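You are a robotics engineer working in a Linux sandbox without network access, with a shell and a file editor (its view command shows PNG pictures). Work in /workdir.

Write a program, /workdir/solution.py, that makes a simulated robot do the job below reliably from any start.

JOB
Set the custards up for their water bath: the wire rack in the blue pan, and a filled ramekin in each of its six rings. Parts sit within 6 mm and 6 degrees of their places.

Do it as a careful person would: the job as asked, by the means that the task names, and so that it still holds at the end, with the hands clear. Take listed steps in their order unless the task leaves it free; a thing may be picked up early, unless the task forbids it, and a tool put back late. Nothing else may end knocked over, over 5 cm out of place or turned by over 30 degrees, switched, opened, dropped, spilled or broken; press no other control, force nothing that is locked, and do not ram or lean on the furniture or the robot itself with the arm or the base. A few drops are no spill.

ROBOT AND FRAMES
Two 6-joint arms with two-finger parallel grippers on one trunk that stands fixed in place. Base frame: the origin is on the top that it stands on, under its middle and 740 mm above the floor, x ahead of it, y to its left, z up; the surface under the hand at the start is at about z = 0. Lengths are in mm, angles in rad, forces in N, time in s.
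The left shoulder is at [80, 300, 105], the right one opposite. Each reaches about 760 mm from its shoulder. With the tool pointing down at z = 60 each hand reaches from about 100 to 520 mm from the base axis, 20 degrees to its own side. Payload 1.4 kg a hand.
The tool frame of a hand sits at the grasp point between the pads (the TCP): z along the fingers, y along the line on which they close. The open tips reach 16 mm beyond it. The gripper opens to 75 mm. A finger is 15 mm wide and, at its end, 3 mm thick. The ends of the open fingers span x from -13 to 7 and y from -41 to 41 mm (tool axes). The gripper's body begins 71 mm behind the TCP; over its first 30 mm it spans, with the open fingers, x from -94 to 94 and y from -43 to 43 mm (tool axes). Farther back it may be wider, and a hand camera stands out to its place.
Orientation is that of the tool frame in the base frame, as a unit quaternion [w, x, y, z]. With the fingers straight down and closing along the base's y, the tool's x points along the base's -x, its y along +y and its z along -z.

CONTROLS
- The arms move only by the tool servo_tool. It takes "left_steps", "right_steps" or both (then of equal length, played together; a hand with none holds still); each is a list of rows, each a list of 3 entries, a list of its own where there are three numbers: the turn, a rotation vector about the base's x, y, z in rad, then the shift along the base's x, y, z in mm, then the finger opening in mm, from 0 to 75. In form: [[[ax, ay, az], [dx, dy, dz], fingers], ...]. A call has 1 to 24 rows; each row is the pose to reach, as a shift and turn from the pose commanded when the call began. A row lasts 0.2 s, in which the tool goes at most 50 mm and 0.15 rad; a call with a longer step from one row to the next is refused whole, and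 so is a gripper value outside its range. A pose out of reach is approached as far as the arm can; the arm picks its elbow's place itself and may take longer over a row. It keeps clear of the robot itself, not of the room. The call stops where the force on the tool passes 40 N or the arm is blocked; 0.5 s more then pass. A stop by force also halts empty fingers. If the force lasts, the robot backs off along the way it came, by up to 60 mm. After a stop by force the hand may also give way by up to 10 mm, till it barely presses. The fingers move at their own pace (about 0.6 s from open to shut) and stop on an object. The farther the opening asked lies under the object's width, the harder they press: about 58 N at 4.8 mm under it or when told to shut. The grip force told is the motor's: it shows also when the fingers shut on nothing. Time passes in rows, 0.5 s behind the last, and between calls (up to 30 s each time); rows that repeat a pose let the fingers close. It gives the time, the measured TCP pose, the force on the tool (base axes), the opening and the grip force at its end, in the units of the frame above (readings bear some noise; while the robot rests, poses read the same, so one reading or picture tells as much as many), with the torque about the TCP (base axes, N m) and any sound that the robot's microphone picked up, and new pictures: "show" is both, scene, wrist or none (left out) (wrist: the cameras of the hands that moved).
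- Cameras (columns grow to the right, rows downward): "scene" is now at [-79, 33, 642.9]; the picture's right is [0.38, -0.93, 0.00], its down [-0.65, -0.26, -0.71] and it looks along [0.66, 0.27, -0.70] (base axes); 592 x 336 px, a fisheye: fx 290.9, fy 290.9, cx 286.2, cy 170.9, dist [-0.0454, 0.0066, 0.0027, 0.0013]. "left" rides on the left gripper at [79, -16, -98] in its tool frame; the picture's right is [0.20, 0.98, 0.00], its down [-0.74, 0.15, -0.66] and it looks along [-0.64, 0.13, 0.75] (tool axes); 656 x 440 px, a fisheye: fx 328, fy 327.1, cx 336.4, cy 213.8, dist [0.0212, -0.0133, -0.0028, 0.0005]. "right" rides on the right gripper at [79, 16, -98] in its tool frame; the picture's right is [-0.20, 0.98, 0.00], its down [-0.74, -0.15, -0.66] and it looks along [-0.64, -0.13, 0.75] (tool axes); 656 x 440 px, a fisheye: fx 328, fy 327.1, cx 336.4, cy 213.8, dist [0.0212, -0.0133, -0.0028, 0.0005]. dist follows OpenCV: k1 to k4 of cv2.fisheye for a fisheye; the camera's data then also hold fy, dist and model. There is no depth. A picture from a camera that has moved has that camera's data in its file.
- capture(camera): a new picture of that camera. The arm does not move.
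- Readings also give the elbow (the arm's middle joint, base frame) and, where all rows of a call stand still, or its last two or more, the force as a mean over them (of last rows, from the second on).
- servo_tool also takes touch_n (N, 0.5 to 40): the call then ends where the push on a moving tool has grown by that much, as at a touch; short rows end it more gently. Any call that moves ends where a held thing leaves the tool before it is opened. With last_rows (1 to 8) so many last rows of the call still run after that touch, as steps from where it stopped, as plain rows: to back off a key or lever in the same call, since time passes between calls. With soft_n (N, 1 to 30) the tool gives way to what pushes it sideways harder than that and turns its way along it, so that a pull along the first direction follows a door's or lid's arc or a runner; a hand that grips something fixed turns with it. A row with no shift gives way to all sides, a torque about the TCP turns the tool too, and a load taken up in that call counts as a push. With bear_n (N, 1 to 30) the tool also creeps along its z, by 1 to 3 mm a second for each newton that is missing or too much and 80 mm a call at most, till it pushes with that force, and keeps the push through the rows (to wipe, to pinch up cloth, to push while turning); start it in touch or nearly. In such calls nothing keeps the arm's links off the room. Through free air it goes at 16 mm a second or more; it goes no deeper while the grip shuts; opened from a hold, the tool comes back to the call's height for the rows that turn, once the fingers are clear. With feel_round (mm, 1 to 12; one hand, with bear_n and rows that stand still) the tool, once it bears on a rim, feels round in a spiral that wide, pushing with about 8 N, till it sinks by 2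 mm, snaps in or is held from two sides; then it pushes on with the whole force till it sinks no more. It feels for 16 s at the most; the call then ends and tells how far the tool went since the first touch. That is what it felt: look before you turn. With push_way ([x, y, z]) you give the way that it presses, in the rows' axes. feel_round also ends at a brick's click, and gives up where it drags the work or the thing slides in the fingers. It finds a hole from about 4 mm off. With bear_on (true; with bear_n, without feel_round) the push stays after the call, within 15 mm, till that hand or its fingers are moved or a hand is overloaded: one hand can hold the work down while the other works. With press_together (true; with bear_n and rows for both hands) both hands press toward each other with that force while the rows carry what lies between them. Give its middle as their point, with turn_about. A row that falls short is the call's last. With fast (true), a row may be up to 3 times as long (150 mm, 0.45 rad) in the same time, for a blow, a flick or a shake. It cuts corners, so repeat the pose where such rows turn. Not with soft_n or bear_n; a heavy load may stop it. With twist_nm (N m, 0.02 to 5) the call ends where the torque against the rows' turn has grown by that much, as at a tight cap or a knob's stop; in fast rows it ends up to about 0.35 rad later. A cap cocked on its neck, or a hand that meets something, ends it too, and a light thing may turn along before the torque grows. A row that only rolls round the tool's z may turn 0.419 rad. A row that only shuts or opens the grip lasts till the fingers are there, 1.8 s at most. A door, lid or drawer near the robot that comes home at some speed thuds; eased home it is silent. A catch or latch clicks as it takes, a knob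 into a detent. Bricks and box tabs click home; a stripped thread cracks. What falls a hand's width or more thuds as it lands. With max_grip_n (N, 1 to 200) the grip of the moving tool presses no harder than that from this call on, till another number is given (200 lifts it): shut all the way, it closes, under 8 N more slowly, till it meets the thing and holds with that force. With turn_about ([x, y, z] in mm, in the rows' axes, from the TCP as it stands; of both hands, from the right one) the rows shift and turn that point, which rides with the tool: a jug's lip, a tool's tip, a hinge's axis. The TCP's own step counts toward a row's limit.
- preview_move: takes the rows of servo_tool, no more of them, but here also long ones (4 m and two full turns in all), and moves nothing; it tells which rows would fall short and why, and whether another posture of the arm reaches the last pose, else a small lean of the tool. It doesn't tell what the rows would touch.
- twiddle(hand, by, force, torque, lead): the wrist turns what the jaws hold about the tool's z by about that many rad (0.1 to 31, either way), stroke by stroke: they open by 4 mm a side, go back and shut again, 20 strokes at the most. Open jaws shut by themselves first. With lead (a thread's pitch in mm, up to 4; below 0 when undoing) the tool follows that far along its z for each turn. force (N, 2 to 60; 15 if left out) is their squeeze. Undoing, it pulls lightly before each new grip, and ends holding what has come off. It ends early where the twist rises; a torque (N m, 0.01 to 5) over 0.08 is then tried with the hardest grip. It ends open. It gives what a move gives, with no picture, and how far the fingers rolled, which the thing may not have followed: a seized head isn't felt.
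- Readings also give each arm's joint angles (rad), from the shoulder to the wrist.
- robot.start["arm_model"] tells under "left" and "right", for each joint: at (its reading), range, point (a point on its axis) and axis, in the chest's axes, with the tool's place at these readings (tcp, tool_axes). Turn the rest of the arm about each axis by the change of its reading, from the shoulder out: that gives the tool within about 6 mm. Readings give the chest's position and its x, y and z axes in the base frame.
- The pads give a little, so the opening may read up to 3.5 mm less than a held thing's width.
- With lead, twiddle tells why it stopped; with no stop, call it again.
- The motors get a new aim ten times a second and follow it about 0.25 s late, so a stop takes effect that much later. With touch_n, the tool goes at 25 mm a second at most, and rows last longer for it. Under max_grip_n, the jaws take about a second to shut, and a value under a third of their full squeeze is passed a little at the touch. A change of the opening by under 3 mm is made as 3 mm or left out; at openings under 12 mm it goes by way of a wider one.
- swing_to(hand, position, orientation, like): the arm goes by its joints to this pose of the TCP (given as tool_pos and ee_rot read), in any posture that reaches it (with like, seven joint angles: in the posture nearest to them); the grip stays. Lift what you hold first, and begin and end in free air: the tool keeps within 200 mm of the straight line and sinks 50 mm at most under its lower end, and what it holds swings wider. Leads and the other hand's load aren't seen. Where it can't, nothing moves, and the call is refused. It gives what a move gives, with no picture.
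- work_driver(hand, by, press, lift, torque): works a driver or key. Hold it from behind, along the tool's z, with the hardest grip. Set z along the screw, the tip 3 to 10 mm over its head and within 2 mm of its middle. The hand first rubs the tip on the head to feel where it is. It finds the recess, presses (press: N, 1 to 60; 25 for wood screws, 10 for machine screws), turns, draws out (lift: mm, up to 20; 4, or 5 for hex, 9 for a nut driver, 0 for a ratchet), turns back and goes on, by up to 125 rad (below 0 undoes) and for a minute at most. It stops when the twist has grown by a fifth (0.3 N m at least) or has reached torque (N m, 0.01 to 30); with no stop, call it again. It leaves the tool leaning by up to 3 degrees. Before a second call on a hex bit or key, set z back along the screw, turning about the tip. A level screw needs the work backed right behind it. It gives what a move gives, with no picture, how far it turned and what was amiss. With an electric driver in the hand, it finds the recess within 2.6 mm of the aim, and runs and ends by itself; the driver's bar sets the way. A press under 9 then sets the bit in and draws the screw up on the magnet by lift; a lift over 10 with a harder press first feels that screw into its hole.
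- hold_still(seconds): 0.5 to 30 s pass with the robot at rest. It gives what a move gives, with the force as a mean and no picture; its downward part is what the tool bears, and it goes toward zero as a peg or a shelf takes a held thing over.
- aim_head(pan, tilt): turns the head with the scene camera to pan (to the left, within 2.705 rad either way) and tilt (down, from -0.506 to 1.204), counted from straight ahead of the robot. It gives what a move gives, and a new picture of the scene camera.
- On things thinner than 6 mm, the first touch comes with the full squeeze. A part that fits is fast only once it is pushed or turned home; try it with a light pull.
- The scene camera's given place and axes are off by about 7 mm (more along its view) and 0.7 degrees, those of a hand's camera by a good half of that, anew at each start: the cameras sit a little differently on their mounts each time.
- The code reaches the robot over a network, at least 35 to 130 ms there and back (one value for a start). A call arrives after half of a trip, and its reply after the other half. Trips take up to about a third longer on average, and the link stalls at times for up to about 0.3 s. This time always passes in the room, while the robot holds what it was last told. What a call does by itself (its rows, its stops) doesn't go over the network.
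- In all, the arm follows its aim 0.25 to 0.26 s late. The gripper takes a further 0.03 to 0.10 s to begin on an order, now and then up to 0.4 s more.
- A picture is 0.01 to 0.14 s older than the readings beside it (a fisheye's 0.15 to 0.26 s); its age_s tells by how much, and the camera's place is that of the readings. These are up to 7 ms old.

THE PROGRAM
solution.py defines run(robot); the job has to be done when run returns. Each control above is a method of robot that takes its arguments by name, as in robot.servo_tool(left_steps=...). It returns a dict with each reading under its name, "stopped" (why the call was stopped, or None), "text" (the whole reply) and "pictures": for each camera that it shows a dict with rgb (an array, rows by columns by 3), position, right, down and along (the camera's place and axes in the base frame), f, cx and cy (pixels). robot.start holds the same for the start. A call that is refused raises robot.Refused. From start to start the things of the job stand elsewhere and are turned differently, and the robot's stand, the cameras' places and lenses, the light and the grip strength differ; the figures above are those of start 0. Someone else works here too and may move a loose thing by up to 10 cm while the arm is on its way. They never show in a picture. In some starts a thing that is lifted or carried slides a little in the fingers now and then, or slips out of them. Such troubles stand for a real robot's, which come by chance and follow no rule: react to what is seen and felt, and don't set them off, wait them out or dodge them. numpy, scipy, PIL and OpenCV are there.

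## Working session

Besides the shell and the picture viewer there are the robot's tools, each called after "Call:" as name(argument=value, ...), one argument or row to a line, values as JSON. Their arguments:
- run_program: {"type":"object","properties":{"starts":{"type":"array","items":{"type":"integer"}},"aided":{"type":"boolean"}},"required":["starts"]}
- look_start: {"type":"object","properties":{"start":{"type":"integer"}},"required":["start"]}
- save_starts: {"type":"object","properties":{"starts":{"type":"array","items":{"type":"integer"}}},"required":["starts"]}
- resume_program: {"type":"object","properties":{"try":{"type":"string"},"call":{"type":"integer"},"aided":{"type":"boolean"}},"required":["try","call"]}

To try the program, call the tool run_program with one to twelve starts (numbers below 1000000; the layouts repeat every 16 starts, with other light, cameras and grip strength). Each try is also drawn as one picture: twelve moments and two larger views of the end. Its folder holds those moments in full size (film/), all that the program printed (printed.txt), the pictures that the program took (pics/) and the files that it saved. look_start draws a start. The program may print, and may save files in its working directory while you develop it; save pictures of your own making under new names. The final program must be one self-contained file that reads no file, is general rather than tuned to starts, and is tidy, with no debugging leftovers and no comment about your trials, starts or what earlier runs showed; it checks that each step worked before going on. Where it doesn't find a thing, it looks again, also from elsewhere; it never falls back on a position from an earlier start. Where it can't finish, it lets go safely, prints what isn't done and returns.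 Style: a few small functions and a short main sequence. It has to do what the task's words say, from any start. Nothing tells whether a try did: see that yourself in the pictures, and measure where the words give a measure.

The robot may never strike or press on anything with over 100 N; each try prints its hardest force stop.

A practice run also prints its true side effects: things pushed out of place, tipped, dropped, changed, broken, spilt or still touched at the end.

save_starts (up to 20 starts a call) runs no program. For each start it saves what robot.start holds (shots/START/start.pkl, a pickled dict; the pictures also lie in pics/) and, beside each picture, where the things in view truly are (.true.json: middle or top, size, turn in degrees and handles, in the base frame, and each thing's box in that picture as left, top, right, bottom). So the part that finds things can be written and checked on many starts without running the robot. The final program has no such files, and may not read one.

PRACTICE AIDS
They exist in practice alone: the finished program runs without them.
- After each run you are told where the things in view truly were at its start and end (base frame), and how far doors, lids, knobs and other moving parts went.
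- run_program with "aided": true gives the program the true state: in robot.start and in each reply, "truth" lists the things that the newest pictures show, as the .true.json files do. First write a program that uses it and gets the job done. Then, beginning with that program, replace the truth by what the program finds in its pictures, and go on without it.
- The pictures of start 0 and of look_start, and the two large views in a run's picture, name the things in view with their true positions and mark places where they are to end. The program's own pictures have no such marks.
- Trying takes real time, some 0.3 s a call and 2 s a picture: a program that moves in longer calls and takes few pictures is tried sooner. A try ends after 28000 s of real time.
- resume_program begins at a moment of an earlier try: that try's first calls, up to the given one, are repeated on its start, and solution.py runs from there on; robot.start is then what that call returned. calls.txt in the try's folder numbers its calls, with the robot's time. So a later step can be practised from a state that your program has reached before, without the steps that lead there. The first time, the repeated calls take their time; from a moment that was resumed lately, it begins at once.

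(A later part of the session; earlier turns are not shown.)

```bash
cd /workdir; cat src/p4_task.py
```

```text
# ---------------------------------------------------------------- moving about

TRAVEL_Z = 150.0                 # of the empty hand
LOW_Z, HIGH_Z = 126.0, 158.0     # of a carried ramekin's rim: over the others, over the rack's handles
RACK_Z = 80.0                    # of the carried rack's feet
APART = 250.0                    # between the middles of rack and pan when the one is clear of the other
RING_OPENING, WALL_OPENING = 46.0, 22.0


def hand_pose(position, heading, lean):
    """The tool pointing down, its fingers leaning towards the heading."""
    return level_pose(position, heading) @ turn([0, -lean, 0]) @ POINTING_DOWN


def around(arm, heading, radius, height=0.0):
    return arm.base @ turn(UP * heading) @ shift([radius, 0, height])


def rise(arm):
    """Take the empty hand straight up, leaning it outwards as far as the reach demands."""
    if arm.tool[2, 3] < TRAVEL_Z - 10:
        above = shift(UP * (TRAVEL_Z - arm.tool[2, 3])) @ arm.tool
        across = turn(UP * arm.bearing_to(above))[:3, 1]
        poses = [nudged(above, np.r_[-lean * across, 0, 0, 0]) for lean in range(0, 45, 4)]
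        arm.move(next(filter(arm.reaches, poses), above), 30)


def park(arm):
    heading = 45 if arm.side == "left" else -30
    pose = hand_pose(around(arm, heading, 260, TRAVEL_Z)[:3, 3], heading, 10)
    if gap(arm.tool, pose) > 15:
        rise(arm)
        arm.swing(pose)


def look_down_on(arm, target, swivel=0, back=20, height=TRAVEL_Z):
    """A picture of the target from above, the hand turned by swivel from the arm's direction."""
    for extra, lean in product((0, 40, -40, 70, -70), range(5, 50, 5)):
        heading = arm.bearing_to(target) + swivel + extra
        spot = level_pose(target[:3, 3], heading) @ shift([-back - 2 * lean, 0, 0])
        spot = around(arm, arm.bearing_to(spot), max(gap(spot, arm.base), 175), height)
        pose = hand_pose(spot[:3, 3], heading, lean)
        right, down, ahead = apply(inverse(pose @ arm.mount), target[:3, 3])
        if abs(right) < 0.7 * ahead and down > -0.45 * ahead and arm.reaches(pose):
            rise(arm)
            arm.swing(pose)
            return arm.look()
    raise Trouble("a thing lies out of reach")


def grasp(arm, thing, pose, grip, opening):
    """Bring the open fingers to the grip, a tool pose in the thing's frame, and shut them."""
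    arm.set_fingers(opening)
    for height, pace in ((40, 25), (4, 12)):
        arm.move(pose @ shift(UP * height) @ grip, pace)
        seen = locate(arm.look(), thing, pose)
        if gap(seen, pose) > 25:
            raise Trouble(f"the {thing.name} has been moved")
        pose = seen
    if np.linalg.norm(arm.settle(pose @ grip)[3:]) > 6:
        raise Trouble(f"the hand cannot get at the {thing.name}")
    arm.set_fingers(0)
    if not arm.holds:
        raise Trouble(f"the fingers missed the {thing.name}")
    arm.held = inverse(arm.tool) @ pose


def carry(arm, thing, pose, pace=25.0, within=np.inf):
    """Take what the hand holds to the pose and see how it sits in the fingers; gives the picture."""
    arm.settle(pose, pace, within)
    view = arm.look()
    if not arm.holds:
        raise Trouble(f"the {thing.name} slipped out of the fingers")
    arm.held = inverse(arm.tool) @ locate(view, thing, arm.load)
    return view


def lower(arm, pose):
    """Ease the load down to the pose or till it rests, which the arm shows by lagging; gives the height left."""
    over, lag = arm.load[2, 3] - pose[2, 3], 0.0
    while over > 0.5 and lag < 10:
        step = min(max(over / 2, 5), 10)
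        arm.move(shift(UP * (over - step)) @ pose)
        over, before = arm.load[2, 3] - pose[2, 3], over
        lag += step - (before - over)
    return over


def let_go(arm, opening):
    arm.set_fingers(opening)
    arm.move(shift(UP * 30) @ arm.tool, 12)
    rise(arm)


def free_hand(arm):
    """Put back what the hand still holds, along the way it came, and lift the hand clear."""
    if arm.holds:
        origin, *way = arm.trail or [arm.load]
        for pose in reversed(way):
            if gap(pose, arm.load) > 10 or pose[2, 3] > arm.load[2, 3] + 10:
                arm.move(pose, 20)
        lower(arm, shift(UP * -10) @ origin)
        let_go(arm, arm.width + 18)
    arm.held = np.eye(4)
    rise(arm)


# ---------------------------------------------------------------- what is known of the table

class Job:
    def __init__(self, robot):
        self.robot, self.left, self.right = robot, Arm(robot, "left"), Arm(robot, "right")
        self.pan = self.rack = None
        self.setbacks = 0     # in the step at hand
        self.filled = set()   # numbers of the rings that hold a ramekin
        self.loose = []       # poses of the other ramekins

    @property
    def bath(self):
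        """The rack as it looks in the pan, with the ramekins set so far."""
        return RACK._replace(outline=partial(bath_outline, self.filled), may_tilt=False)

    def seat(self, ring):
        return self.rack @ shift(RINGS[ring] + UP * SEAT_Z)

    def find_bath(self, view):
        self.rack = locate(view, self.bath, self.rack, 130)
        self.pan = shift(UP * -PAN_FLOOR) @ self.rack

    def clearance(self, points):
        """Least distance from the points to the pan, the handles, the leaflet, the ramekins and the robot."""
        x, y, z = apply(inverse(self.pan), points).T
        gaps = [np.maximum(np.abs(box_distance(x, y, PAN_X, PAN_Y) + 3.5) - 3.5, z - PAN_H),
                np.maximum(box_distance(np.abs(x) - HANDLE_X, y, 6.5, 36), z - HANDLE_Z - 10),
                np.maximum(PAN_Y + 15 + 0.4 * z - y, np.abs(x) - 225)]
        posts = [(cup, RIM_R) for cup in self.loose + [self.seat(ring) for ring in self.filled]]
        posts += [(foot @ shift(UP * 300), 70) for foot in (self.left.base, self.right.base, np.eye(4))]
        for post, radius in posts:
            x, y, z = apply(inverse(post), points).T
            gaps.append(np.maximum(np.hypot(x, y) - radius, z))
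        return np.min(gaps)


def table_views(job):
    """Pictures of the table: from the head with the arms out of the way, then from the hands."""
    park(job.left)
    park(job.right)
    for pan, tilt in ((0.0, 0.9), (-0.5, 0.9), (0.55, 0.85), (0.0, 1.15)):
        yield View(job.robot.aim_head(pan=pan, tilt=tilt)["pictures"]["scene"])
    for arm, inwards in ((job.left, -1), (job.right, 1)):
        for heading, radius in product((-20, 20, 60), (400, 220)):
            yield look_down_on(arm, around(arm, inwards * heading, radius))
        park(arm)


def look_into_pan(job):
    return look_down_on(job.left, job.pan, heading_of(job.pan) + 90 - job.left.bearing_to(job.pan), 45)


def find_pan(job):
    for view in table_views(job):
        found = best_fit(view, pan_outline, candidates(view, PAN, np.array([350.0, 150, 0]), 350, 5), (1, 5, 20, 8))
        snap("head pan", view, [(pan_outline, found.pose)]); note("head pan", found.match, int(found.count), p6(found.pose))  # dev
        if found.match > 0.7 and found.count > 110:
            return levelled(facing(found.pose, -90, 180), 0)
    raise Trouble("cannot find the pan")


def sight_pan(job):
    """Find the pan with the hand's camera; if it is clear, also its far end from the posture that sets the rack in."""
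    job.pan = locate(look_into_pan(job), PAN, job.pan, 130, LEVEL)
    if gap(job.rack, job.pan) > APART:
        end = job.pan @ shift([PAN_X, -30, 0])
        view = look_down_on(job.left, end, heading_of(end) - job.left.bearing_to(end), 25, 90)
        job.pan = locate(view, PAN, job.pan, 130, (0.5, 1, 6, 2))


def find_rack(job):
    arm = job.left
    spots = [around(arm, heading, 400) for heading in (40, 70, 5, -30, -60)]
    for spot in spots if job.rack is None else [job.rack] + spots:
        view = look_down_on(arm, spot)
        found = best_fit(view, rack_outline, candidates(view, RACK, spot[:3, 3] * [1, 1, 0], 200, 7), LOOSE)
        snap("find rack", view, [(rack_outline, found.pose)]); note("find rack", found.match, int(found.count), p6(found.pose))  # dev
        if found.match > 0.7 and found.count > 200:
            return found.pose
    raise Trouble("cannot find the rack")


def calibrate(arm, thing, pose, height):
    """Learn the arm's errors from several views of a level thing; gives the thing's pose."""
    for count, (swivel, aside) in enumerate(((25, 50), (0, -60), (-35, 10))):
        target = level_pose(pose[:3, 3], arm.bearing_to(pose)) @ shift([0, aside, 0])
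        view = look_down_on(arm, target, swivel, 40)
        guesses = [view.pose @ turn([x, y, 0]) @ inverse(view.pose) @ pose for x, y in product((0, -4, 4, -8, 8), repeat=2)]
        seen = locate(view, thing, best_fit(view, thing.outline, guesses, LOOSE).pose, 60, LOOSE)
        pose = arm.learn(seen, height, count > 0)
    return pose


def find_ramekins(job):
    """Note the ramekins that are not in their rings, the nearest to the left arm first; gives the picture."""
    seats = [job.seat(ring) for ring in job.filled]
    for view in table_views(job):
        cups = ramekins_in(view, np.array([350.0, 50]), 480, 20, AFAR)
        job.loose = sorted((cup for cup in cups if all(gap(cup, seat) > 50 for seat in seats)),
                           key=partial(gap, job.left.base))
        if job.loose:
            return view
    raise Trouble("cannot find another ramekin")


def free_spot(job, view):
    """A plain, free patch of the table that both arms reach with ease."""
    colour, handy = cv2.blur(view.blue, (5, 5)), shift([170, 10, 0])

    def cost(spot):
        disc = apply(spot, np.vstack([circle(radius, UP, 16)[0] for radius in (30, 60)]))
        return (gap(spot, handy) + 400 * np.ptp(read(colour, view.pixels(disc)[None]))
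                + 5 * max(0, 90 - job.clearance(spot[None, :3, 3])))

    return shift(UP * CUP_H) @ min((shift([x, y, 0]) for x in range(140, 330, 15) for y in range(-110, 140, 15)), key=cost)


# ---------------------------------------------------------------- the rack

def ring_pinch(lean):
    """Fingers inside the two middle rings, both edges of each finger on the wire."""
    return hand_pose(UP * RING_Z, 0, lean) @ shift([7.5, 0, 4.5])


def pick_rack(job):
    arm = job.left
    rack = facing(job.rack, arm.bearing_to(job.rack) - 25 if gap(job.rack, job.pan) > APART else -90, 180)
    for height, lean in product((RACK_Z, 50, 25), (8, 12, 16, 21)):
        if arm.reaches(levelled(rack, height) @ ring_pinch(lean)):
            break
    else:
        raise Trouble("the rack is out of reach")
    grasp(arm, RACK, rack, ring_pinch(lean), RING_OPENING)
    if gap(rack, job.pan) < APART:
        # Seen together with the pan, and now again from this posture, the rack shows how far the two views differ.
        job.pan = shift(arm.load[:3, 3] - rack[:3, 3]) @ job.pan
    carry(arm, RACK, levelled(arm.load, height), 15)


def set_in_pan(job):
    arm, rack = job.left, job.left.load
    if abs(heading_of(rack) - heading_of(job.pan)) > 20:
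        # The rack is turned well short of the leaflet; the wrist allows the last of the turn only near the pan.
        aside = job.pan @ shift([-125, -55, RACK_Z])
        spot = shift([min(rack[0, 3], aside[0, 3]), rack[1, 3], RACK_Z])
        arm.move(spot @ turn(UP * heading_of(rack)))
        carry(arm, RACK, spot @ turn(UP * max(heading_of(aside), arm.bearing_to(spot) - 105)))
        carry(arm, RACK, aside)
    carry(arm, RACK, levelled(job.pan, RACK_Z))
    view = carry(arm, RACK, levelled(job.pan, job.pan[2, 3] + 62), 12, 2)
    hide_rack(view, arm.load)
    pan = fit(view, pan_outline, job.pan, (0.7, 2, 4, 2), 6)
    snap("pan", view, [(pan_outline, pan.pose)]); note("HOVER pan", pan.match, int(pan.count), p6(pan.pose), step_between(job.pan, pan.pose))  # dev
    if pan.match < 0.6 or gap(pan.pose, job.pan) > 10:
        raise Trouble("the pan is not where it was seen")
    place = levelled(pan.pose, pan.pose[2, 3] + PAN_FLOOR)
    arm.settle(shift(UP * 28) @ place, 10, 1.5)
    if lower(arm, shift(UP * -2) @ place) > 12:
        raise Trouble("the rack has caught on the pan's rim")
    job.rack = arm.load
    let_go(arm, RING_OPENING)


def rack_in_place(job):
    """Whether the rack lies flat in the middle of the pan."""
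    view = look_into_pan(job)
    job.rack = facing(locate(view, job.bath._replace(may_tilt=True), job.rack, 130), heading_of(job.pan), 180)
    pan = best_fit(view, pan_outline, around_guess(job.rack @ shift(UP * -PAN_FLOOR), 4), FLAT, 5)
    miss = step_between(pan.pose, job.rack)
    note("RACK MISS", pan.match, miss, tilt_of(job.rack), job.rack[2, 3])  # dev
    flat = tilt_of(job.rack) < 3.5 and abs(job.rack[2, 3] - PAN_FLOOR) < 10
    return flat and pan.match > 0.7 and abs(miss[2]) < 3 and np.hypot(*miss[3:5]) < min(3 + job.setbacks / 2, 4.5)


def set_rack(job):
    job.pan = find_pan(job)
    job.rack = find_rack(job)
    if not job.left.sightings:
        job.rack = calibrate(job.left, RACK, job.rack, 0)
    if gap(job.rack, job.pan) > 30 or not rack_in_place(job):
        sight_pan(job)
        pick_rack(job)
        set_in_pan(job)
        if not rack_in_place(job):
            raise Trouble("the rack does not sit in the middle of the pan")
    job.rack = calibrate(job.left, job.bath, job.rack, PAN_FLOOR)


# ---------------------------------------------------------------- the ramekins

HAND = np.vstack([finger_points(corners, side, WALL_OPENING) for side in (-1, 1) for corners in (
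    polyline([(7, 2.5, 16), (8, 7, -12), (8.5, 18, -40)], 8)[0], polyline([(-5, 2.5, 16), (-24, 7, -10), (-46, 18, -42)], 8)[0])]
    + list(product((-48, 14, 55, 94), (-40, 0, 40), (-75, -100))))


def wall_pinch(side, lean):
    """Fingers flat on the wall at the ramekin's left or right side, their tips above the custard."""
    return shift([0, side * (RIM_R - 2.6), -4.5]) @ turn([-side * TAPER, 0, 0]) @ hand_pose([0, 0, 0], 0, lean) @ shift([1.5, 0, -11])


def way_out(job, arm, cup):
    """Where a ramekin is lifted to, and from there the nearest place at which the arm moves freely."""
    heading = arm.bearing_to(cup)
    inner = around(arm, heading, np.clip(gap(cup, arm.base) - 90, 260, 380), HIGH_Z)
    foot = np.linspace(cup[:3, 3], inner[:3, 3], 10) * [1, 1, 0] + UP * (HANDLE_Z - 5)
    x, y, _ = apply(inverse(job.pan), foot).T
    by_handle = box_distance(np.abs(x) - HANDLE_X, y, 6.5, 36).min() < RIM_R + 25
    return levelled(cup, HIGH_Z if by_handle else LOW_Z), inner


def best_posture(job, arm, cup, grip):
    """The cost of working on a ramekin at this pose with this grip, and its frame turned to suit best."""
    options = []
    for swivel in range(-90, 91, 15):
        pose = facing(cup, arm.bearing_to(cup) + swivel)
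        options.append((abs(swivel) / 8 + 3 * max(0, 12 - job.clearance(apply(pose @ grip, HAND))), pose))
    for cost, pose in sorted(options, key=lambda option: option[0]):
        if all(arm.reaches(stop @ grip) for stop in (way_out(job, arm, pose)[0], pose @ shift(UP * 30), pose)):
            return cost, pose
    return np.inf, cup


def best_pinch(job, arm, cup, goal):
    """The grip that suits both the ramekin and its goal best, and the ramekin's frame for it.

    After a setback, the two sides of the ramekin are favoured by turns.
    """
    best, shunned = (np.inf, None, None), (-1) ** job.setbacks
    for lean, side in product((12, 17, 22, 27, 32, 37), (-1, 1)):
        if lean < best[0]:
            grip = wall_pinch(side, lean)
            cost, pose = best_posture(job, arm, cup, grip)
            if cost < np.inf:
                cost += lean + best_posture(job, arm, goal, grip)[0] + (side == shunned) * 5 * job.setbacks
            if cost < best[0]:
                best = (cost, grip, pose)
                note("   pinch", side, lean, cost, heading_of(pose) - arm.bearing_to(pose))  # dev
    if best[1] is None:
        raise Trouble("a ramekin is out of reach")
    return best[1:]


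def pick_ramekin(job, arm, cup, goal):
    """Take up the loose ramekin nearest to that pose; gives where it stood."""
    seats = [job.seat(ring) for ring in job.filled]
    seen = ramekins_in(look_down_on(arm, cup), cup[:3, 3], 170, 8, LOOSE)
    seen = sorted((other for other in seen if all(gap(other, seat) > 40 for seat in seats)), key=partial(gap, cup))
    if not seen or gap(seen[0], cup) > 60:
        raise Trouble("a ramekin is not where it was seen")
    job.loose = seen[1:] + [other for other in job.loose if all(gap(other, known) > 55 for known in seen + [cup])]
    grip, cup = best_pinch(job, arm, seen[0], goal)
    grasp(arm, RAMEKIN, cup, grip, WALL_OPENING + 6)
    above, inner = way_out(job, arm, cup)
    carry(arm, RAMEKIN, shift(UP * 25) @ cup, 8)
    arm.move(shift(UP * 4) @ above, 15)
    carry(arm, RAMEKIN, inner, 20)
    return cup


def set_on_table(job, arm, spot):
    spot = best_posture(job, arm, spot, inverse(arm.held))[1]
    above, inner = way_out(job, arm, spot)
    arm.move(inner)
    carry(arm, RAMEKIN, above, 20)
    carry(arm, RAMEKIN, shift(UP * 22) @ spot, 15)
    lower(arm, shift(UP * -8) @ spot)
    cup = arm.load
    let_go(arm, WALL_OPENING)
    return cup


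def sight_ring(job, pose, pace, within=np.inf):
    """Carry the ramekin to the pose, and find the rack anew in the same picture."""
    view = carry(job.left, RAMEKIN, pose, pace, within)
    hide_ramekin(view, job.left.load)
    job.find_bath(view)


def set_in_ring(job, ring):
    arm = job.left
    sight_ring(job, way_out(job, arm, job.seat(ring))[1], 25)
    seat = best_posture(job, arm, job.seat(ring), inverse(arm.held))[1]
    sight_ring(job, way_out(job, arm, seat)[0], 20, 3)
    for _ in range(3):
        for height in (45, 27):
            sight_ring(job, shift(UP * height) @ facing(job.seat(ring), heading_of(seat)), 12, 2)
        seat = facing(job.seat(ring), heading_of(seat))
        arm.settle(shift(UP * 24) @ seat, within=1.5)
        over = lower(arm, shift(UP * -2) @ seat)
        note("OVER", over, step_between(seat, arm.load))  # dev
        if over < 12:
            return let_go(arm, WALL_OPENING)
    raise Trouble("a ramekin has caught on its ring")


def inspect_ring(job, ring):
    """Note whether a ramekin sits right in the ring; gives one that is in the ring's way instead, if any."""
    job.filled.discard(ring)
    view = look_down_on(job.left, job.seat(ring), (0, -25, 25)[job.setbacks % 3], 10)
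    job.find_bath(view)
    seat = job.seat(ring)
    cup = fit(view, partial(ramekin_outline, in_ring=True), seat, CLOSE, 4)
    placed = inverse(seat) @ cup.pose
    snap("seated", view, [(partial(ramekin_outline, in_ring=True), cup.pose)]); note("RING", ring, cup.match, int(cup.count), placed[:3, 3], tilt_of(placed))  # dev
    if cup.match > 0.78 and tilt_of(placed) < 5 and np.hypot(*placed[:2, 3]) < 6 and abs(placed[2, 3]) < 6:
        job.filled.add(ring)
        return None
    for cup in ramekins_in(view, seat[:3, 3], 100, 5, LOOSE):
        if gap(cup, seat) < 85:
            return cup
    bare = fit(view, partial(empty_ring_outline, ring, job.filled), job.rack, FIXED, 1)
    note("BARE", ring, bare.match, int(bare.count))  # dev
    if bare.match < 0.55 or bare.count < 12:
        raise Trouble(f"cannot tell whether ring {ring + 1} is empty")
    return None


def fetch_ramekin(job):
    """The pose of a ramekin that the left arm can take; one that is too far is first brought nearer."""
    view = find_ramekins(job)
    cup = job.loose[job.setbacks // 3 % len(job.loose)]
    if gap(cup, job.left.base) > 460:
        arm = min(job.left, job.right, key=lambda arm: gap(cup, arm.base))
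        park(job.left)
        if not arm.sightings:
            calibrate(arm, job.bath, job.rack, PAN_FLOOR)
        spot = free_spot(job, view)
        note("RELAY", arm.side, p6(cup), p6(spot))  # dev
        pick_ramekin(job, arm, cup, spot)
        cup = set_on_table(job, arm, spot)
    park(job.right)
    return cup


def fill_ring(job, ring):
    park(job.right)
    astray = inspect_ring(job, ring)
    if ring not in job.filled:
        cup = fetch_ramekin(job) if astray is None else astray
        note("FILL", ring, p6(cup))  # dev
        pick_ramekin(job, job.left, cup, job.seat(ring))
        set_in_ring(job, ring)
        inspect_ring(job, ring)
    if ring not in job.filled:
        raise Trouble(f"the ramekin does not sit right in ring {ring + 1}")


# ---------------------------------------------------------------- the job

def persist(job, step, *arguments):
    """Try a step till it works, freeing the hands after each setback; gives whether it did."""
    for job.setbacks in range(12):
        try:
            for arm in (job.left, job.right):
                free_hand(arm)
            step(job, *arguments)
            return True
        except (Trouble, job.robot.Refused) as trouble:
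            print("Setback:", trouble)
            note("SETBACK", job.left.reading["time_s"], trouble)  # dev
    return False


def stand_clear(job):
    park(job.left)
    park(job.right)


def run(robot):
    job = Job(robot)
    if persist(job, set_rack):
        for ring in list(range(6)) * 2:   # the second round checks each ring once more
            persist(job, fill_ring, ring)
        empty = [ring + 1 for ring in range(6) if ring not in job.filled]
        print(f"Not done: no ramekin sits in rings {empty}." if empty else "The rack and all six ramekins are set.")
    else:
        print("Not done: the rack is not in the pan, and no ramekin is set.")
    persist(job, stand_clear)
```

```bash
cd /workdir; cat src/p2_vision.py
```

```text
class Trouble(Exception):
    """A step did not work out."""


# ---------------------------------------------------------------- pictures

class View:
    """A fisheye picture, the pose of its camera, and a mask of the pixels worth reading."""

    def __init__(self, picture, pose=None):
        self.pose = stated_pose(picture) if pose is None else pose
        self.focal = np.array([picture["f"], picture.get("fy", picture["f"])])
        self.centre = np.array([picture["cx"], picture["cy"]])
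        self.lens = np.r_[np.asarray(picture.get("dist", np.zeros(4)))[::-1], 1.0]
        self.rgb = picture["rgb"]
        self.tone = np.log(self.rgb.astype(np.float32) + 12)
        red, green, blue = cv2.split(self.tone)
        self.bright = (red + green + blue) / 3
        self.creamy = 1.6 * green - blue
        self.blue = blue - red
        lit = cv2.blur(self.rgb.max(axis=2), (5, 5)) > 6
        self.clear = cv2.erode(lit.astype(np.uint8), np.ones((7, 7)), borderValue=0)

    @property
    def eye(self):
        return self.pose[:3, 3]

    def pixels(self, points):
        p = (np.asarray(points) - self.eye) @ self.pose[:3, :3]
        radius = np.hypot(p[..., 0], p[..., 1]) + 1e-9
        angle = np.arctan2(radius, p[..., 2])
        scale = angle * np.polyval(self.lens, np.minimum(angle, 1.5) ** 2) / radius
        return self.centre + self.focal * p[..., :2] * scale[..., None]

    def hide(self, points):
        """Mask out what lies behind the convex hull of these points."""
        hull = cv2.convexHull(np.round(self.pixels(points)).astype(np.int32))
        cv2.fillConvexPoly(self.clear, hull, 0)


def stated_pose(picture):
    return frame(picture["position"], [picture["right"], picture["down"], picture["along"]])


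def read(image, pixels, mode=cv2.INTER_LINEAR):
    return cv2.remap(image, pixels.astype(np.float32), None, mode)


# A probe tells, from the picture's values beside a line, how well an edge or a wire runs there.

def wire_probe(view, at, width):
    left, right = at(view.tone, -width / 2 - 1.3), at(view.tone, width / 2 + 1.3)
    cores = [at(view.tone, width * k) for k in (-0.3, 0, 0.3)]
    apart = [np.mean([np.linalg.norm(c - side, axis=2) for c in cores], axis=0) for side in (left, right)]
    return (np.minimum(*apart) - 0.3 * np.linalg.norm(left - right, axis=2)) / 0.2


def rim_probe(view, at, width):
    core = at(view.bright, 0)
    rises = [core - at(view.bright, side * (width / 2 + 1)) for side in (-1, 1)]
    return (np.minimum(*rises) + 0.5 * np.minimum(np.maximum(*rises), 0.3)) / 0.2


def fall(at, image):
    """Drop of the image's value from the inner to the outer side of the line."""
    return at(image, -1.5) + at(image, -0.7) - at(image, 0.7) - at(image, 1.5)


def custard_probe(view, at, width):
    return fall(at, view.creamy) / 0.4


def enamel_probe(view, at, width):
    """Goes by the surplus of blue over the surroundings' tint, which a reflection on the enamel does not lessen."""
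    tint = np.exp(np.percentile(at(view.blue, 3 * width), 70))
    surplus = np.maximum(np.exp(view.tone[..., 2]) - tint * np.exp(view.tone[..., 0]), 0)
    return fall(at, surplus) / (0.5 * np.percentile(at(surplus, -width / 2), 75) + 5)


def china_probe(view, at, width):
    change = fall(at, view.tone)
    return np.linalg.norm(change, axis=2) * np.where(change.sum(axis=2) > 0, 1, 0.6) / 0.6


def finger_probe(view, at, width):
    change = fall(at, view.tone)
    return np.linalg.norm(change, axis=2) * np.where(change.sum(axis=2) < 0, 1, 0.5) / 0.8


# ---------------------------------------------------------------- outlines of the things

# Points of an outline, directions along it, directions to its outer side, probe and width.
Part = namedtuple("Part", "points along outward probe width")


def part(curve, probe, width=0.0, keep=slice(None)):
    points, along = curve[0][keep], curve[1][keep]
    return Part(points, along, np.cross(along, UP), probe, width)


def sight_line(points, eye, z):
    """Where the lines from the points to the eye pass the height z."""
    return points + (eye - points) * (z - points[:, 2:]) / (eye[2] - points[:, 2:])


def rack_outline(eye):
    wires = [circle(RING_R, ring + UP * RING_Z) for ring in RINGS]
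    bars = []
    for s in (-1, 1):
        wires.append(polyline([(-146, s * 102, RING_Z), (146, s * 102, RING_Z)], 8))
        wires.append(polyline([(s * HANDLE_X, -92, RING_Z), (s * HANDLE_X, 92, RING_Z)], 8))
        for t in (-1, 1):
            wires.append(polyline([(s * HANDLE_X, t * 35, z) for z in (RING_Z + 5, HANDLE_Z - 8)], 5))
            bars.append(polyline([(x, s * 54 + t * 20, BAR_Z) for x in (-140, 140)], 12))
    grips = [polyline([(s * HANDLE_X, y, HANDLE_Z) for y in (-22, 22)], 4) for s in (-1, 1)]
    return [part(joined(wires), wire_probe, 2.8), part(joined(bars), wire_probe, 5.5),
            part(joined(grips), wire_probe, 13.0)]


def pan_outline(eye):
    """The sides of the pan that have a clear silhouette: the flange's, or the foot's where that shows beyond it."""
    parts, (least, most) = [], (0.45, 9) if eye[2] > 450 else (0.12, 1.6)
    for x, y, z in ((PAN_X, PAN_Y, PAN_H - 1.5), (PAN_X - 5, PAN_Y - 5, 1)):
        sides = [((x, 16 - y), (x, y - 16)), ((x - 16, y), (16 - x, y)),
                 ((-x, y - 16), (-x, 16 - y)), ((16 - x, -y), (x - 16, -y))]
        points, along = joined([polyline([(*a, z), (*b, z)], 5) for a, b in sides])
        beyond = ((eye - points) * np.cross(along, UP)).sum(axis=1) / (eye[2] - z)
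        clear = (-most < beyond) & (beyond < least) if z > 1 else beyond > 0.45
        parts.append(part((points, along), enamel_probe, PAN_FLANGE, clear))
    return parts


def ramekin_outline(eye, in_ring=False):
    """The custard's border and the ramekin's silhouette; from afar or in a ring, the rim stands in for that."""
    def radius_at(points, z):
        return np.linalg.norm(sight_line(points, eye, z)[:, :2], axis=1)

    bead, along = circle(RIM_R - BEAD_R, -UP * BEAD_R, 72)
    across = BEAD_R * unit(np.cross(along, eye - bead))
    front = ((eye - bead) * (np.cross(along, UP) - UP * np.radians(TAPER))).sum(axis=1)
    custard = circle(CUSTARD_R, -UP * CUSTARD_DEPTH, 72)
    parts = [part(custard, custard_probe, keep=radius_at(custard[0], -BEAD_R) < RIM_R - 2 * BEAD_R - 1),
             part((bead - across, along), custard_probe, keep=radius_at(bead - across, -CUSTARD_DEPTH) < CUSTARD_R - 1)]
    rim = part((bead + across / 4, along), rim_probe, 3.4)
    if np.linalg.norm(eye) > 330:
        return parts + [rim]
    foot = part(circle(FOOT_R, -UP * FOOT_DEPTH, 72), china_probe, keep=front > 8)
    return parts + [part((bead + across, along), china_probe, keep=front < 0), rim if in_ring else foot]


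def behind_ramekin(points, eye, ring, margin):
    hidden = np.zeros(len(points), bool)
    for depth in (0, 15, 30, 45):
        centre = RINGS[ring] + UP * (SEAT_Z - depth)
        off_axis = np.linalg.norm(sight_line(points, eye, centre[2]) - centre, axis=1)
        hidden |= (off_axis < RIM_R + margin - depth / 8) & (points[:, 2] < centre[2])
    return hidden


def bath_outline(filled, eye):
    """What the pan's wall and the ramekins in the filled rings leave in sight of the rack."""
    parts = []
    for piece in rack_outline(eye):
        x, y, _ = sight_line(piece.points, eye, PAN_H - PAN_FLOOR).T
        seen = (box_distance(x, y, PAN_X - PAN_FLANGE, PAN_Y - PAN_FLANGE) < -2) | (piece.points[:, 2] > PAN_H)
        for ring in filled:
            seen &= ~behind_ramekin(piece.points, eye, ring, 2)
        parts.append(part(piece, piece.probe, piece.width, seen))
    return parts


def empty_ring_outline(ring, filled, eye):
    """The wires in sight that a ramekin in this ring would hide."""
    return [part(piece, piece.probe, piece.width, behind_ramekin(piece.points, eye, ring, -3))
            for piece in bath_outline(filled, eye)]


FINGER_BACK = [(7.0, 2.5, 16), (8.2, 6.8, -12.2), (8.5, 18.1, -40)]
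FINGER_FACE = [(7.0, 0, 16), (-5.1, 0, 16), (-24.3, 0, -10), (-45.6, 0, -42)]


def finger_points(corners, side, opening):
    return (np.array(corners) + [0, opening / 2, 0]) * [1, side, 1]


def finger_outline(opening):
    """The edges of both fingers that the hand's camera sees against the room, in the tool frame."""
    parts = []
    for side in (-1, 1):
        for corners, outward in ((FINGER_BACK, side), (FINGER_FACE, -side)):
            points, along = polyline(finger_points(corners, side, opening), 3)
            parts.append(Part(points, along, np.tile([0, outward, 0], (len(points), 1)), finger_probe, 0.0))
    return parts


def hide_fingers(view, tool, opening):
    root = [(14, 32, -52), (14, 32, -72), (14, -2, -72), (-48, -2, -72), (9, 4, 18), (-7, -1, 18)]
    for side in (-1, 1):
        view.hide(apply(tool, finger_points(FINGER_BACK + FINGER_FACE + root, side, opening)))


def hide_ramekin(view, pose):
    view.hide(apply(pose, np.vstack([circle(RIM_R + 2, UP)[0], circle(FOOT_R + 1, -UP * CUP_H)[0]])))


def hide_rack(view, pose):
    for piece in rack_outline(view.eye):
        starts, ends = (apply(pose, piece.points + way * piece.along) for way in (-6, 6))
        widths = piece.width * view.focal[0] / np.linalg.norm(starts - view.eye, axis=1)
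        for start, end, width in zip(view.pixels(starts), view.pixels(ends), widths):
            cv2.line(view.clear, np.int32(start), np.int32(end), 0, int(width) + 5)


# ---------------------------------------------------------------- fitting outlines to pictures

Fit = namedtuple("Fit", "pose match count")
LOOSE, LEVEL, CLOSE, STEADY = (6, 6, 20, 12), (1, 6, 20, 4), (1.5, 2, 8, 6), (0.7, 1, 1.5, 2)
AFAR, FLAT, FIXED = (5, 5, 20, 6), (0.1, 3, 10, 0.3), (0.1, 0.1, 0.1, 0.1)


def in_sight(view, pose, outline):
    """The parts of the outline, each cut down to the points that the picture can show."""
    parts = []
    for piece in outline(apply(inverse(pose), view.eye)):
        if len(piece.points):
            seen = read(view.clear, view.pixels(apply(pose, piece.points))[None], cv2.INTER_NEAREST)[0] > 0
            parts.append(Part(*(values[seen] for values in piece[:3]), piece.probe, piece.width))
    return [piece for piece in parts if len(piece.points)]


def find_edges(view, pose, piece, spread):
    """For each point of the piece: where the picture shows it, the normal there, and a weight."""
    points = apply(pose, piece.points)
    pixels = view.pixels(points)
    along = unit(view.pixels(apply(pose, piece.points + piece.along)) - pixels)
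    normal = along[:, ::-1] * [1, -1]
    outer = view.pixels(apply(pose, piece.points + piece.outward)) - pixels
    normal *= np.where((normal * outer).sum(axis=1) < 0, -1, 1)[:, None]
    width = piece.width * view.focal[0] / np.linalg.norm(points - view.eye, axis=1)[:, None]
    offsets = np.linspace(-2, 2, 41) * max(spread, 2)

    def at(image, aside):
        line = pixels[:, None] + (offsets + aside)[..., None] * normal[:, None]
        return sum(read(image, line + k * along[:, None]) for k in (-1.5, 0, 1.5)) / 3

    answer = piece.probe(view, at, width)
    best = np.argmax(answer * np.exp(-0.5 * (offsets / max(spread, 2)) ** 2), axis=1)
    found = pixels + offsets[best, None] * normal
    weight = np.clip(answer[np.arange(len(best)), best] - 0.25, 0, 1) * read(view.clear, found[None], cv2.INTER_NEAREST)[0]
    return piece.points, found, normal, weight


def fit(view, outline, guess, slack, spread=10.0):
    """Pull an outline onto the picture from a guess that is good to slack (tilt, turn, place, height).

    Gives the pose, the share of the visible outline that the picture bears out, and its count of points.
    """
    pose, stiffness = guess, np.diag(np.repeat(2 / np.array(slack), [2, 1, 2, 1]))
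    for reach in np.r_[np.geomspace(spread * view.focal[0] / np.linalg.norm(guess[:3, 3] - view.eye), 2, 6), 2]:
        pieces = in_sight(view, pose, outline)
        if not pieces:
            return Fit(guess, 0.0, 0)
        points, found, normal, weight = map(np.concatenate, zip(*[find_edges(view, pose, p, reach) for p in pieces]))

        def misses(candidate):
            return ((view.pixels(apply(candidate, points)) - found) * normal).sum(axis=1)

        slope = np.array([misses(nudged(pose, 0.01 * e)) - misses(pose) for e in np.eye(6)]).T / 0.01
        for _ in range(5):
            miss = misses(pose)
            trust = np.sqrt(weight / (1 + (3 * miss / reach) ** 2))
            rows = np.vstack([slope * trust[:, None], stiffness])
            wanted = -np.r_[miss * trust, stiffness @ step_between(guess, pose)]
            pose = nudged(pose, np.linalg.lstsq(rows, wanted, rcond=None)[0])
    good = np.minimum(2 * weight, 1) * (np.abs(misses(pose)) < 1.5)
    return Fit(pose, good.sum() / max(len(good), 1), good.sum())


def merit(found):
    return found.count * found.match ** 2


def best_fit(view, outline, guesses, slack, spread=10.0):
    return max((fit(view, outline, guess, slack, spread) for guess in guesses), key=merit, default=Fit(np.eye(4), 0.0, 0))


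# ---------------------------------------------------------------- searching pictures

def wire_distance(x, y):
    rings = [np.abs(np.hypot(x - ring[0], y - ring[1]) - RING_R) for ring in RINGS]
    return np.min(rings + [np.abs(box_distance(x, y, HANDLE_X, 102))], axis=0)


def thin_lines(view):
    plain = np.log(cv2.medianBlur(view.rgb, 15).astype(np.float32) + 12)
    return np.minimum(np.linalg.norm(view.tone - plain, axis=2), 0.3)


def blue_patches(view):
    return np.maximum(view.blue, np.percentile(view.blue[view.clear > 0], 50))


def creamy_patches(view):
    return np.maximum(view.creamy, np.percentile(view.creamy[view.clear > 0], 70))


# Seen from above at the height level, a thing's shade is higher where shape(x, y) is below zero
# than in a band around that. size bounds it; yaws are the turns to try; a turn by period leaves it alike.
Thing = namedtuple("Thing", "name outline shade shape band level size yaws period may_tilt")
PAN = Thing("pan", pan_outline, blue_patches,
            lambda x, y: np.abs(box_distance(x, y, PAN_X, PAN_Y) + 15) - 15, 25, 45, 235, range(-180, 0, 6), 180, False)
RACK = Thing("rack", rack_outline, thin_lines,
             lambda x, y: wire_distance(x, y) - 4, 8, RING_Z, 200, range(-90, 90, 3), 180, True)
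RAMEKIN = Thing("ramekin", ramekin_outline, creamy_patches,
                lambda x, y: np.hypot(x, y) - 30, 20, -CUSTARD_DEPTH, 54, [0], 0.01, True)


def candidates(view, thing, centre, radius, count):
    """The level poses within radius of the centre that look most like the thing."""
    cell = 3.0
    span, reach = (np.arange(-(r // cell), r // cell + 1) * cell for r in (radius + thing.size, thing.size))
    x, y = np.meshgrid(span, span)
    ground = centre + np.dstack([x, y, np.full_like(x, thing.level)])
    pixels = view.pixels(ground)
    valid = np.float32(read(view.clear, pixels, cv2.INTER_NEAREST) * (unit(view.eye - ground)[..., 2] > 0.25))
    shade = read(thing.shade(view), pixels) * valid

    def mean_under(mask):
        kernel = np.float32(mask / mask.sum())
        cover = cv2.filter2D(valid, -1, kernel)
        return cv2.filter2D(shade, -1, kernel) / np.maximum(cover, 0.01), np.maximum(cover, 0)

    scores = []
    for yaw in thing.yaws:
        local = np.dstack(np.meshgrid(reach, reach)) @ turn(UP * yaw)[:2, :2]
        distance = thing.shape(local[..., 0], local[..., 1])
        inner, inner_cover = mean_under(distance < 0)
        outer, outer_cover = mean_under((distance >= 0) & (distance < thing.band))
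        scores.append((inner - outer) * np.sqrt(np.minimum(inner_cover, outer_cover)))
    score, yaws, poses = np.array(scores) * (np.hypot(x, y) < radius), np.array(thing.yaws), []
    while len(poses) < count and score.max() > 0:
        k, i, j = np.unravel_index(np.argmax(score), score.shape)
        poses.append(level_pose(centre + [x[i, j], y[i, j], 0], yaws[k]))
        score[np.abs(yaws - yaws[k]) < 15] *= np.hypot(x - x[i, j], y - y[i, j]) > 45
    return poses


def leanings(pose):
    return [nudged(pose, np.r_[x, y, 0, 0, 0, 0]) for x, y in ((0, 0), (11, 0), (-11, 0), (0, 11), (0, -11))]


def around_guess(pose, distance):
    return [shift([x, y, 0]) @ pose for x, y in product((0, -distance, distance), repeat=2)]


def locate(view, thing, guess, radius=40, slack=CLOSE):
    """The pose of a thing last known at the guess; if it is not there, it is sought within the radius."""
    found = max((fit(view, thing.outline, guess, slack, spread) for spread in (3, 10)), key=merit)
    if found.match < 0.8:
        near = [facing(pose, heading_of(guess), thing.period) for pose in candidates(view, thing, guess[:3, 3], radius, 5)]
        if thing.may_tilt:
            other = best_fit(view, thing.outline, near + leanings(guess), LOOSE)
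        else:
            other = best_fit(view, thing.outline, near, LEVEL)
        note("   search", thing.name, found.match, int(found.count), "->", other.match, int(other.count))  # dev
        if other.match > found.match + 0.1 and other.count > found.count:
            found = other
    snap(thing.name, view, [(thing.outline, found.pose)]); note(thing.name, found.match, int(found.count), p6(found.pose), "d", step_between(guess, found.pose))  # dev
    if found.match < 0.6 or found.count < 35:
        raise Trouble(f"cannot see the {thing.name}")
    return facing(found.pose, heading_of(guess), thing.period)


def ramekins_in(view, centre, radius, tries, slack):
    """The poses of the ramekins that the picture shows within the radius of the centre."""
    cups = []
    for guess in candidates(view, RAMEKIN, np.r_[centre[:2], CUP_H + 5], radius, tries):
        found = fit(view, ramekin_outline, guess, slack)
        if 0.25 < found.match < 0.9:
            found = best_fit(view, ramekin_outline, leanings(guess) + around_guess(guess, 9)[1:], slack)
        if found.match > 0.78 and found.count > 55 and all(gap(found.pose, cup) > 60 for cup in cups):
            cups.append(found.pose)
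        if found.match > 0.66: note("   cup?", found.match, int(found.count), p6(found.pose))  # dev
    snap("cups", view, [(ramekin_outline, cup) for cup in cups])  # dev
    return cups
```

```bash
cd /workdir; ls runs | tail -12; grep -n -B12 -A3 "SETBACK" runs/024_start21/log.txt | head -120; cat dev/build.py; cat dev/final.py; cat dev/score.py
```

```text
023_start8
023_start9
024_start16
024_start17
024_start18
024_start19
024_start20
024_start21
024_start22
024_start23
024_start25
024_start31
66-    . l t 84.0 n 4 at [390.7 241.8  10.2] miss [ 0.2  0.1 -0.1 -0.1  0.2 -0.1] F [0.3, -0.4, -2.1] w 26.4  
67-    . l t 85.3 n 4 at [390.5 241.5   4.9] miss [-0.1  0.2 -0.  -0.2  0.1  0.1] F [0.1, -0.8, -3.3] w 26.4  
68-    . l t 86.7 n 4 at [391.2 240.8   2.5] miss [-0.3 -0.1 -0.2  0.4 -0.6  2.5] F [0.8, -0.1, -1.8] w 26.4  
69-    . l t 88.0 n 4 at [391.4 240.    0.5] miss [-0.6 -0.3 -0.2  0.6 -1.3  3. ] F [3.2, -0.4, 0.6] w 26.4  
70-    . l t 89.3 n 4 at [391.  239.5   0.1] miss [-0.4 -0.3 -0.2  0.1 -1.9  4.6] F [1.6, 0.3, 3.5] w 26.4  
71-    . l t 90.9 n 4 at [393.7 248.2  20.7] miss [ 0.4 -0.9  0.   3.1  1.8 -1.8] F [0.2, -0.2, 1.5] w 45.5  
72-    . l t 92.6 n 6 at [392.  248.6  44.2] miss [ 0.1  0.5  0.1 -1.7  0.3 -6.6] F [-0.3, 0.4, -2.2] w 45.5  
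73-    . l t 94.6 n 7 at [394.1 248.4 153.5] miss [-0.  -0.6  0.2  2.1 -0.1  3.5] F [-2.0, 0.7, -2.3] w 45.5  
74-    . l t 98.3 n 16 at [336.  240.8 150.1] miss [-0.3  1.1 -0.4  0.2 -0.2 -0.1] F [-0.1, 0.1, 0.3] w 45.5  
75-  snap 15 rack
76-rack 0.89 415 [387.1 237.9  -0.3   0.8   0.7 -89.9] d [-0.3  1.1  0.1 -4.  -1.6 -0.4]
77-RACK MISS 0.98 [-0.  -0.  -0.3 -2.  -3.   3.2] 1.04 -0.33
78:SETBACK 99.4 the rack does not sit in the middle of the pan
79-    . l t 102.5 n 10 at [244.7 485.4 149. ] miss [ 0.2 -0.   0.3  0.6  1.7 -1. ] F [2.2, 1.0, 0.7] w 45.5  
80-  snap 16 head pan
81-head pan 1.0 206 [381.8 257.9   4.8   1.3  -0.8 -88.8]
--
308-   cup? 0.93 121 [442.3 237.3  59.9  -2.6  -1.4  -0. ]
309-   cup? 0.75 48 [537.1  91.   54.3   0.2 -12.2   0.1]
310-  snap 70 cups
311-BARE 2 0.85 40
312-    . l t 342.0 n 14 at [243.6 483.2 149.7] miss [ 0.2 -0.  -0.1 -0.4 -0.6 -0.3] F [2.3, 0.9, -0.5] w 21.6  
313-   cup? 0.99 133 [ 183.  -220.3   50.9   -0.8   -8.1   -0. ]
314-   cup? 0.99 130 [ 346.3 -232.3   51.7    1.9   -7.8    0.1]
315-   cup? 0.81 102 [ 539.5 -214.1   53.     9.6   -8.3    1.6]
316-   cup? 0.93 123 [444.1 262.5  53.8  -2.1   4.5   0.3]
317-   cup? 0.96 126 [442.3 374.8  52.8  -0.9  -1.1  -0. ]
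318-   cup? 0.93 122 [487.5 -35.8  52.8  -0.8  -0.5  -0. ]
319-  snap 71 cups
320:SETBACK 342.0 a thing lies out of reach
321-    . l t 350.2 n 16 at [425.2 155.1 148.7] miss [-0.2 -0.2  0.4  0.9  1.2 -1.3] F [-4.3, 2.2, -1.6] w 21.6  
322-  snap 72 rack
323-rack 0.88 152 [390.  239.1   2.2   0.2   0.3 -90. ] d [ 0.3 -0.1  0.   0.2  0.2 -0.3]
--
326-   cup? 0.94 87 [443.  238.9  61.3  -0.3   0.9  -0. ]
327-   cup? 0.74 63 [546.6 128.8  48.3   2.2  -6.8   0.2]
328-  snap 74 cups
329-BARE 2 0.79 37
330-    . l t 356.9 n 16 at [244.8 482.3 150.6] miss [-0.5  0.3 -0.9  0.8 -1.5  0.5] F [1.9, 2.0, 0.9] w 21.6  
331-   cup? 0.99 132 [ 182.9 -220.2   50.9   -0.6   -7.8   -0. ]
332-   cup? 1.0 131 [ 346.2 -232.3   51.9    1.6   -8.1    0.1]
333-   cup? 0.83 104 [ 539.9 -213.8   52.6    9.8   -8.4    1.7]
334-   cup? 0.93 122 [444.3 262.7  53.5  -1.8   4.5   0.2]
335-   cup? 0.97 128 [443.8 375.6  52.6  -0.1  -0.6   0. ]
336-   cup? 0.95 125 [488.2 -35.5  52.6   0.   -0.7   0. ]
337-  snap 75 cups
338:SETBACK 356.9 a thing lies out of reach
339-    . l t 364.8 n 15 at [413.3 131.2 152.1] miss [-0.5 -0.2  0.3 -1.   0.5  2.2] F [-3.4, 1.9, -1.6] w 21.6  
340-  snap 76 rack
341-rack 0.87 254 [389.8 239.    2.1   0.4   0.5 -89.9] d [-0.3  0.1  0.1 -0.3 -0.  -0.1]
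--
344-   cup? 0.91 118 [443.5 237.9  60.1  -0.2  -0.4   0. ]
345-   cup? 0.68 54 [546.3 128.   53.2   5.8 -10.3   0.7]
346-  snap 78 cups
347-BARE 2 0.86 38
348-    . l t 371.0 n 15 at [244.6 485.2 148.4] miss [ 0.3  0.6  0.2  0.6  1.4 -1.7] F [2.1, 0.6, 0.5] w 21.6  
349-   cup? 1.0 133 [ 183.  -220.4   50.7   -0.7   -8.    -0. ]
350-   cup? 1.0 131 [ 346.4 -232.4   51.8    2.1   -8.1    0.2]
351-   cup? 0.81 103 [ 540.7 -214.1   52.     9.5   -5.8    0.5]
352-   cup? 0.93 122 [444.5 262.6  53.7  -1.7   4.5   0.2]
353-   cup? 0.98 129 [444.1 375.7  52.5   1.   -0.2   0. ]
354-   cup? 0.94 124 [487.8 -36.1  52.7  -0.5  -0.9  -0. ]
355-  snap 79 cups
356:SETBACK 371.0 a thing lies out of reach
357-    . l t 379.3 n 14 at [416.9 143.1 152. ] miss [-0.5 -0.1  0.1  0.1 -0.6  2.1] F [6.6, -2.7, 5.0] w 21.6  
358-CREPT [-0.  -0.1 -0.1 -0.1 -0.8 -0. ]
359-  snap 80 rack
--
363-   cup? 0.93 121 [442.4 237.5  59.6  -2.7  -1.4  -0. ]
364-   cup? 0.69 41 [548.  122.   46.1  -5.2   0.6  -0. ]
365-  snap 82 cups
366-BARE 2 0.85 41
367-    . l t 385.6 n 15 at [244.4 484.1 147.8] miss [-0.1  0.5 -0.3  0.4  0.3 -2.2] F [2.3, 1.3, 1.2] w 21.6  
368-   cup? 0.99 132 [ 183.  -220.3   50.8   -0.6   -8.    -0. ]
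369-   cup? 1.0 131 [ 346.3 -232.3   51.7    1.7   -7.8    0.1]
370-   cup? 0.82 103 [ 539.4 -214.    52.8    9.9   -8.4    1.7]
371-   cup? 0.92 121 [444.  262.6  53.8  -1.8   4.5   0.3]
372-   cup? 0.98 129 [442.  374.7  52.8  -1.2  -1.   -0. ]
373-   cup? 0.93 123 [486.6 -36.5  52.9  -1.3  -1.2  -0. ]
374-  snap 83 cups
375:SETBACK 385.6 a thing lies out of reach
376-    . l t 394.1 n 16 at [423.2 154.8 151.6] miss [-0.2 -0.4  0.7 -1.3  0.8  1.7] F [-0.8, 0.2, 1.0] w 21.6  
377-  snap 84 rack
378-rack 0.88 152 [390.  238.6   2.7   0.4   0.1 -89.9] d [ 0.4 -0.   0.1  0.1 -0.2  0.4]
--
381-   cup? 0.94 88 [442.9 238.5  61.6  -0.4   1.    0. ]
382-   cup? 0.69 59 [546.9 128.6  48.8   2.8  -6.7   0.2]
383-  snap 86 cups
384-BARE 2 0.77 36
385-    . l t 400.4 n 16 at [244.7 481.9 148.8] miss [-0.5 -0.1 -1.1  0.6 -1.9 -1.2] F [2.1, 0.3, 1.3] w 21.6  
386-   cup? 0.99 132 [ 183.  -220.2   50.9   -0.7   -7.8   -0. ]
387-   cup? 1.0 132 [ 346.3 -232.4   51.9    1.4   -8.5    0.1]
388-   cup? 0.83 104 [ 539.8 -214.    52.8    9.7   -8.4    1.7]
389-   cup? 0.94 124 [444.7 262.4  53.8  -1.3   4.4   0.2]
390-   cup? 0.98 128 [443.3 375.4  52.6  -0.2  -0.6  -0. ]
391-   cup? 0.95 125 [487.4 -36.   52.8  -0.9  -0.3  -0. ]
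392-  snap 87 cups
393:SETBACK 400.4 a thing lies out of reach
394-    . l t 408.5 n 15 at [412.6 130.8 150.3] miss [-0.4 -0.4  0.7 -1.9  0.6  0.4] F [-2.8, 1.8, -1.8] w 21.6  
395-  snap 88 rack
396-rack 0.89 258 [389.3 238.6   2.2   0.4   0.6 -90. ] d [-0.4  0.1 -0.  -0.7  0.  -0.6]
--
399-   cup? 0.93 122 [442.9 237.2  58.7  -1.5  -2.   -0. ]
400-   cup? 0.72 50 [537.1 131.5  59.   -7.5  10.7   1.4]
401-  snap 90 cups
402-BARE 2 0.84 37
403-    . l t 414.6 n 15 at [247.3 484.7 149.4] miss [ 0.5  0.7 -0.3  3.3  0.8 -0.7] F [2.4, 1.2, 1.1] w 21.6  
404-   cup? 1.0 133 [ 183.  -220.4   50.8   -0.9   -8.1   -0.1]
405-   cup? 1.0 132 [ 346.3 -232.5   51.7    1.9   -8.2    0.1]
406-   cup? 0.79 99 [ 539.9 -214.1   52.7    9.8   -8.3    1.7]
407-   cup? 0.92 121 [444.2 262.5  53.7  -2.    4.6   0.3]
408-   cup? 0.98 129 [442.5 374.9  52.7  -0.9  -0.9  -0. ]
409-   cup? 0.94 123 [487.1 -36.3  52.9  -1.   -1.   -0. ]
410-  snap 91 cups
411:SETBACK 414.6 a thing lies out of reach
import sys,glob,re
src=''.join(open(f).read() for f in sorted(glob.glob('/workdir/src/p*.py')))
if sys.argv[1:]==['final']:
    src=''.join(l for l in src.splitlines(True) if not l.rstrip().endswith('# dev'))
else:
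    src+=open('/workdir/dev/tail.py').read()+''.join(open(f).read() for f in sys.argv[1:])
open('/workdir/solution.py','w').write(src); compile(src,'solution.py','exec'); print(len(src.splitlines()),'lines')
exec(open('/workdir/dev/lib.py').read())
np.set_printoptions(precision=1)
for run in sorted(sum([glob.glob(f'/workdir/runs/{a}*') for a in sys.argv[1:]],[])):
    run=os.path.basename(run); L=open(f'runs/{run}/log.txt').read().split('\n'); print('==',run)
    for k,l in enumerate(L):
        if l.startswith('RACK MISS'):
            i=int([x for x in L[:k] if x.startswith('  snap')][-1].split()[1]); th,_=load_truth(run,i)
            T,R=[facing([true_pose(t) for t in th if t['name']==n][0],-90,180) for n in ('enamel pan','wire rack')]
            print('  ',l[:48],'true',step_between(T,R)[2:5])
        elif l.startswith('SETB'): print('  ',l[:70])
import sys,re,glob,os,numpy as np,pickle
# summary of a run from its log
for run in sorted(sum([glob.glob(f'/workdir/runs/{a}*') for a in sys.argv[1:]],[])):
    L=open(run+'/log.txt').read().split('\n')
    print('==',os.path.basename(run))
    for l in L:
        if re.match(r'SETB|RACK MISS',l): print('  ',l[:150])
    print('   OVER',[l.split()[1] for l in L if l.startswith('OVER')])
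```

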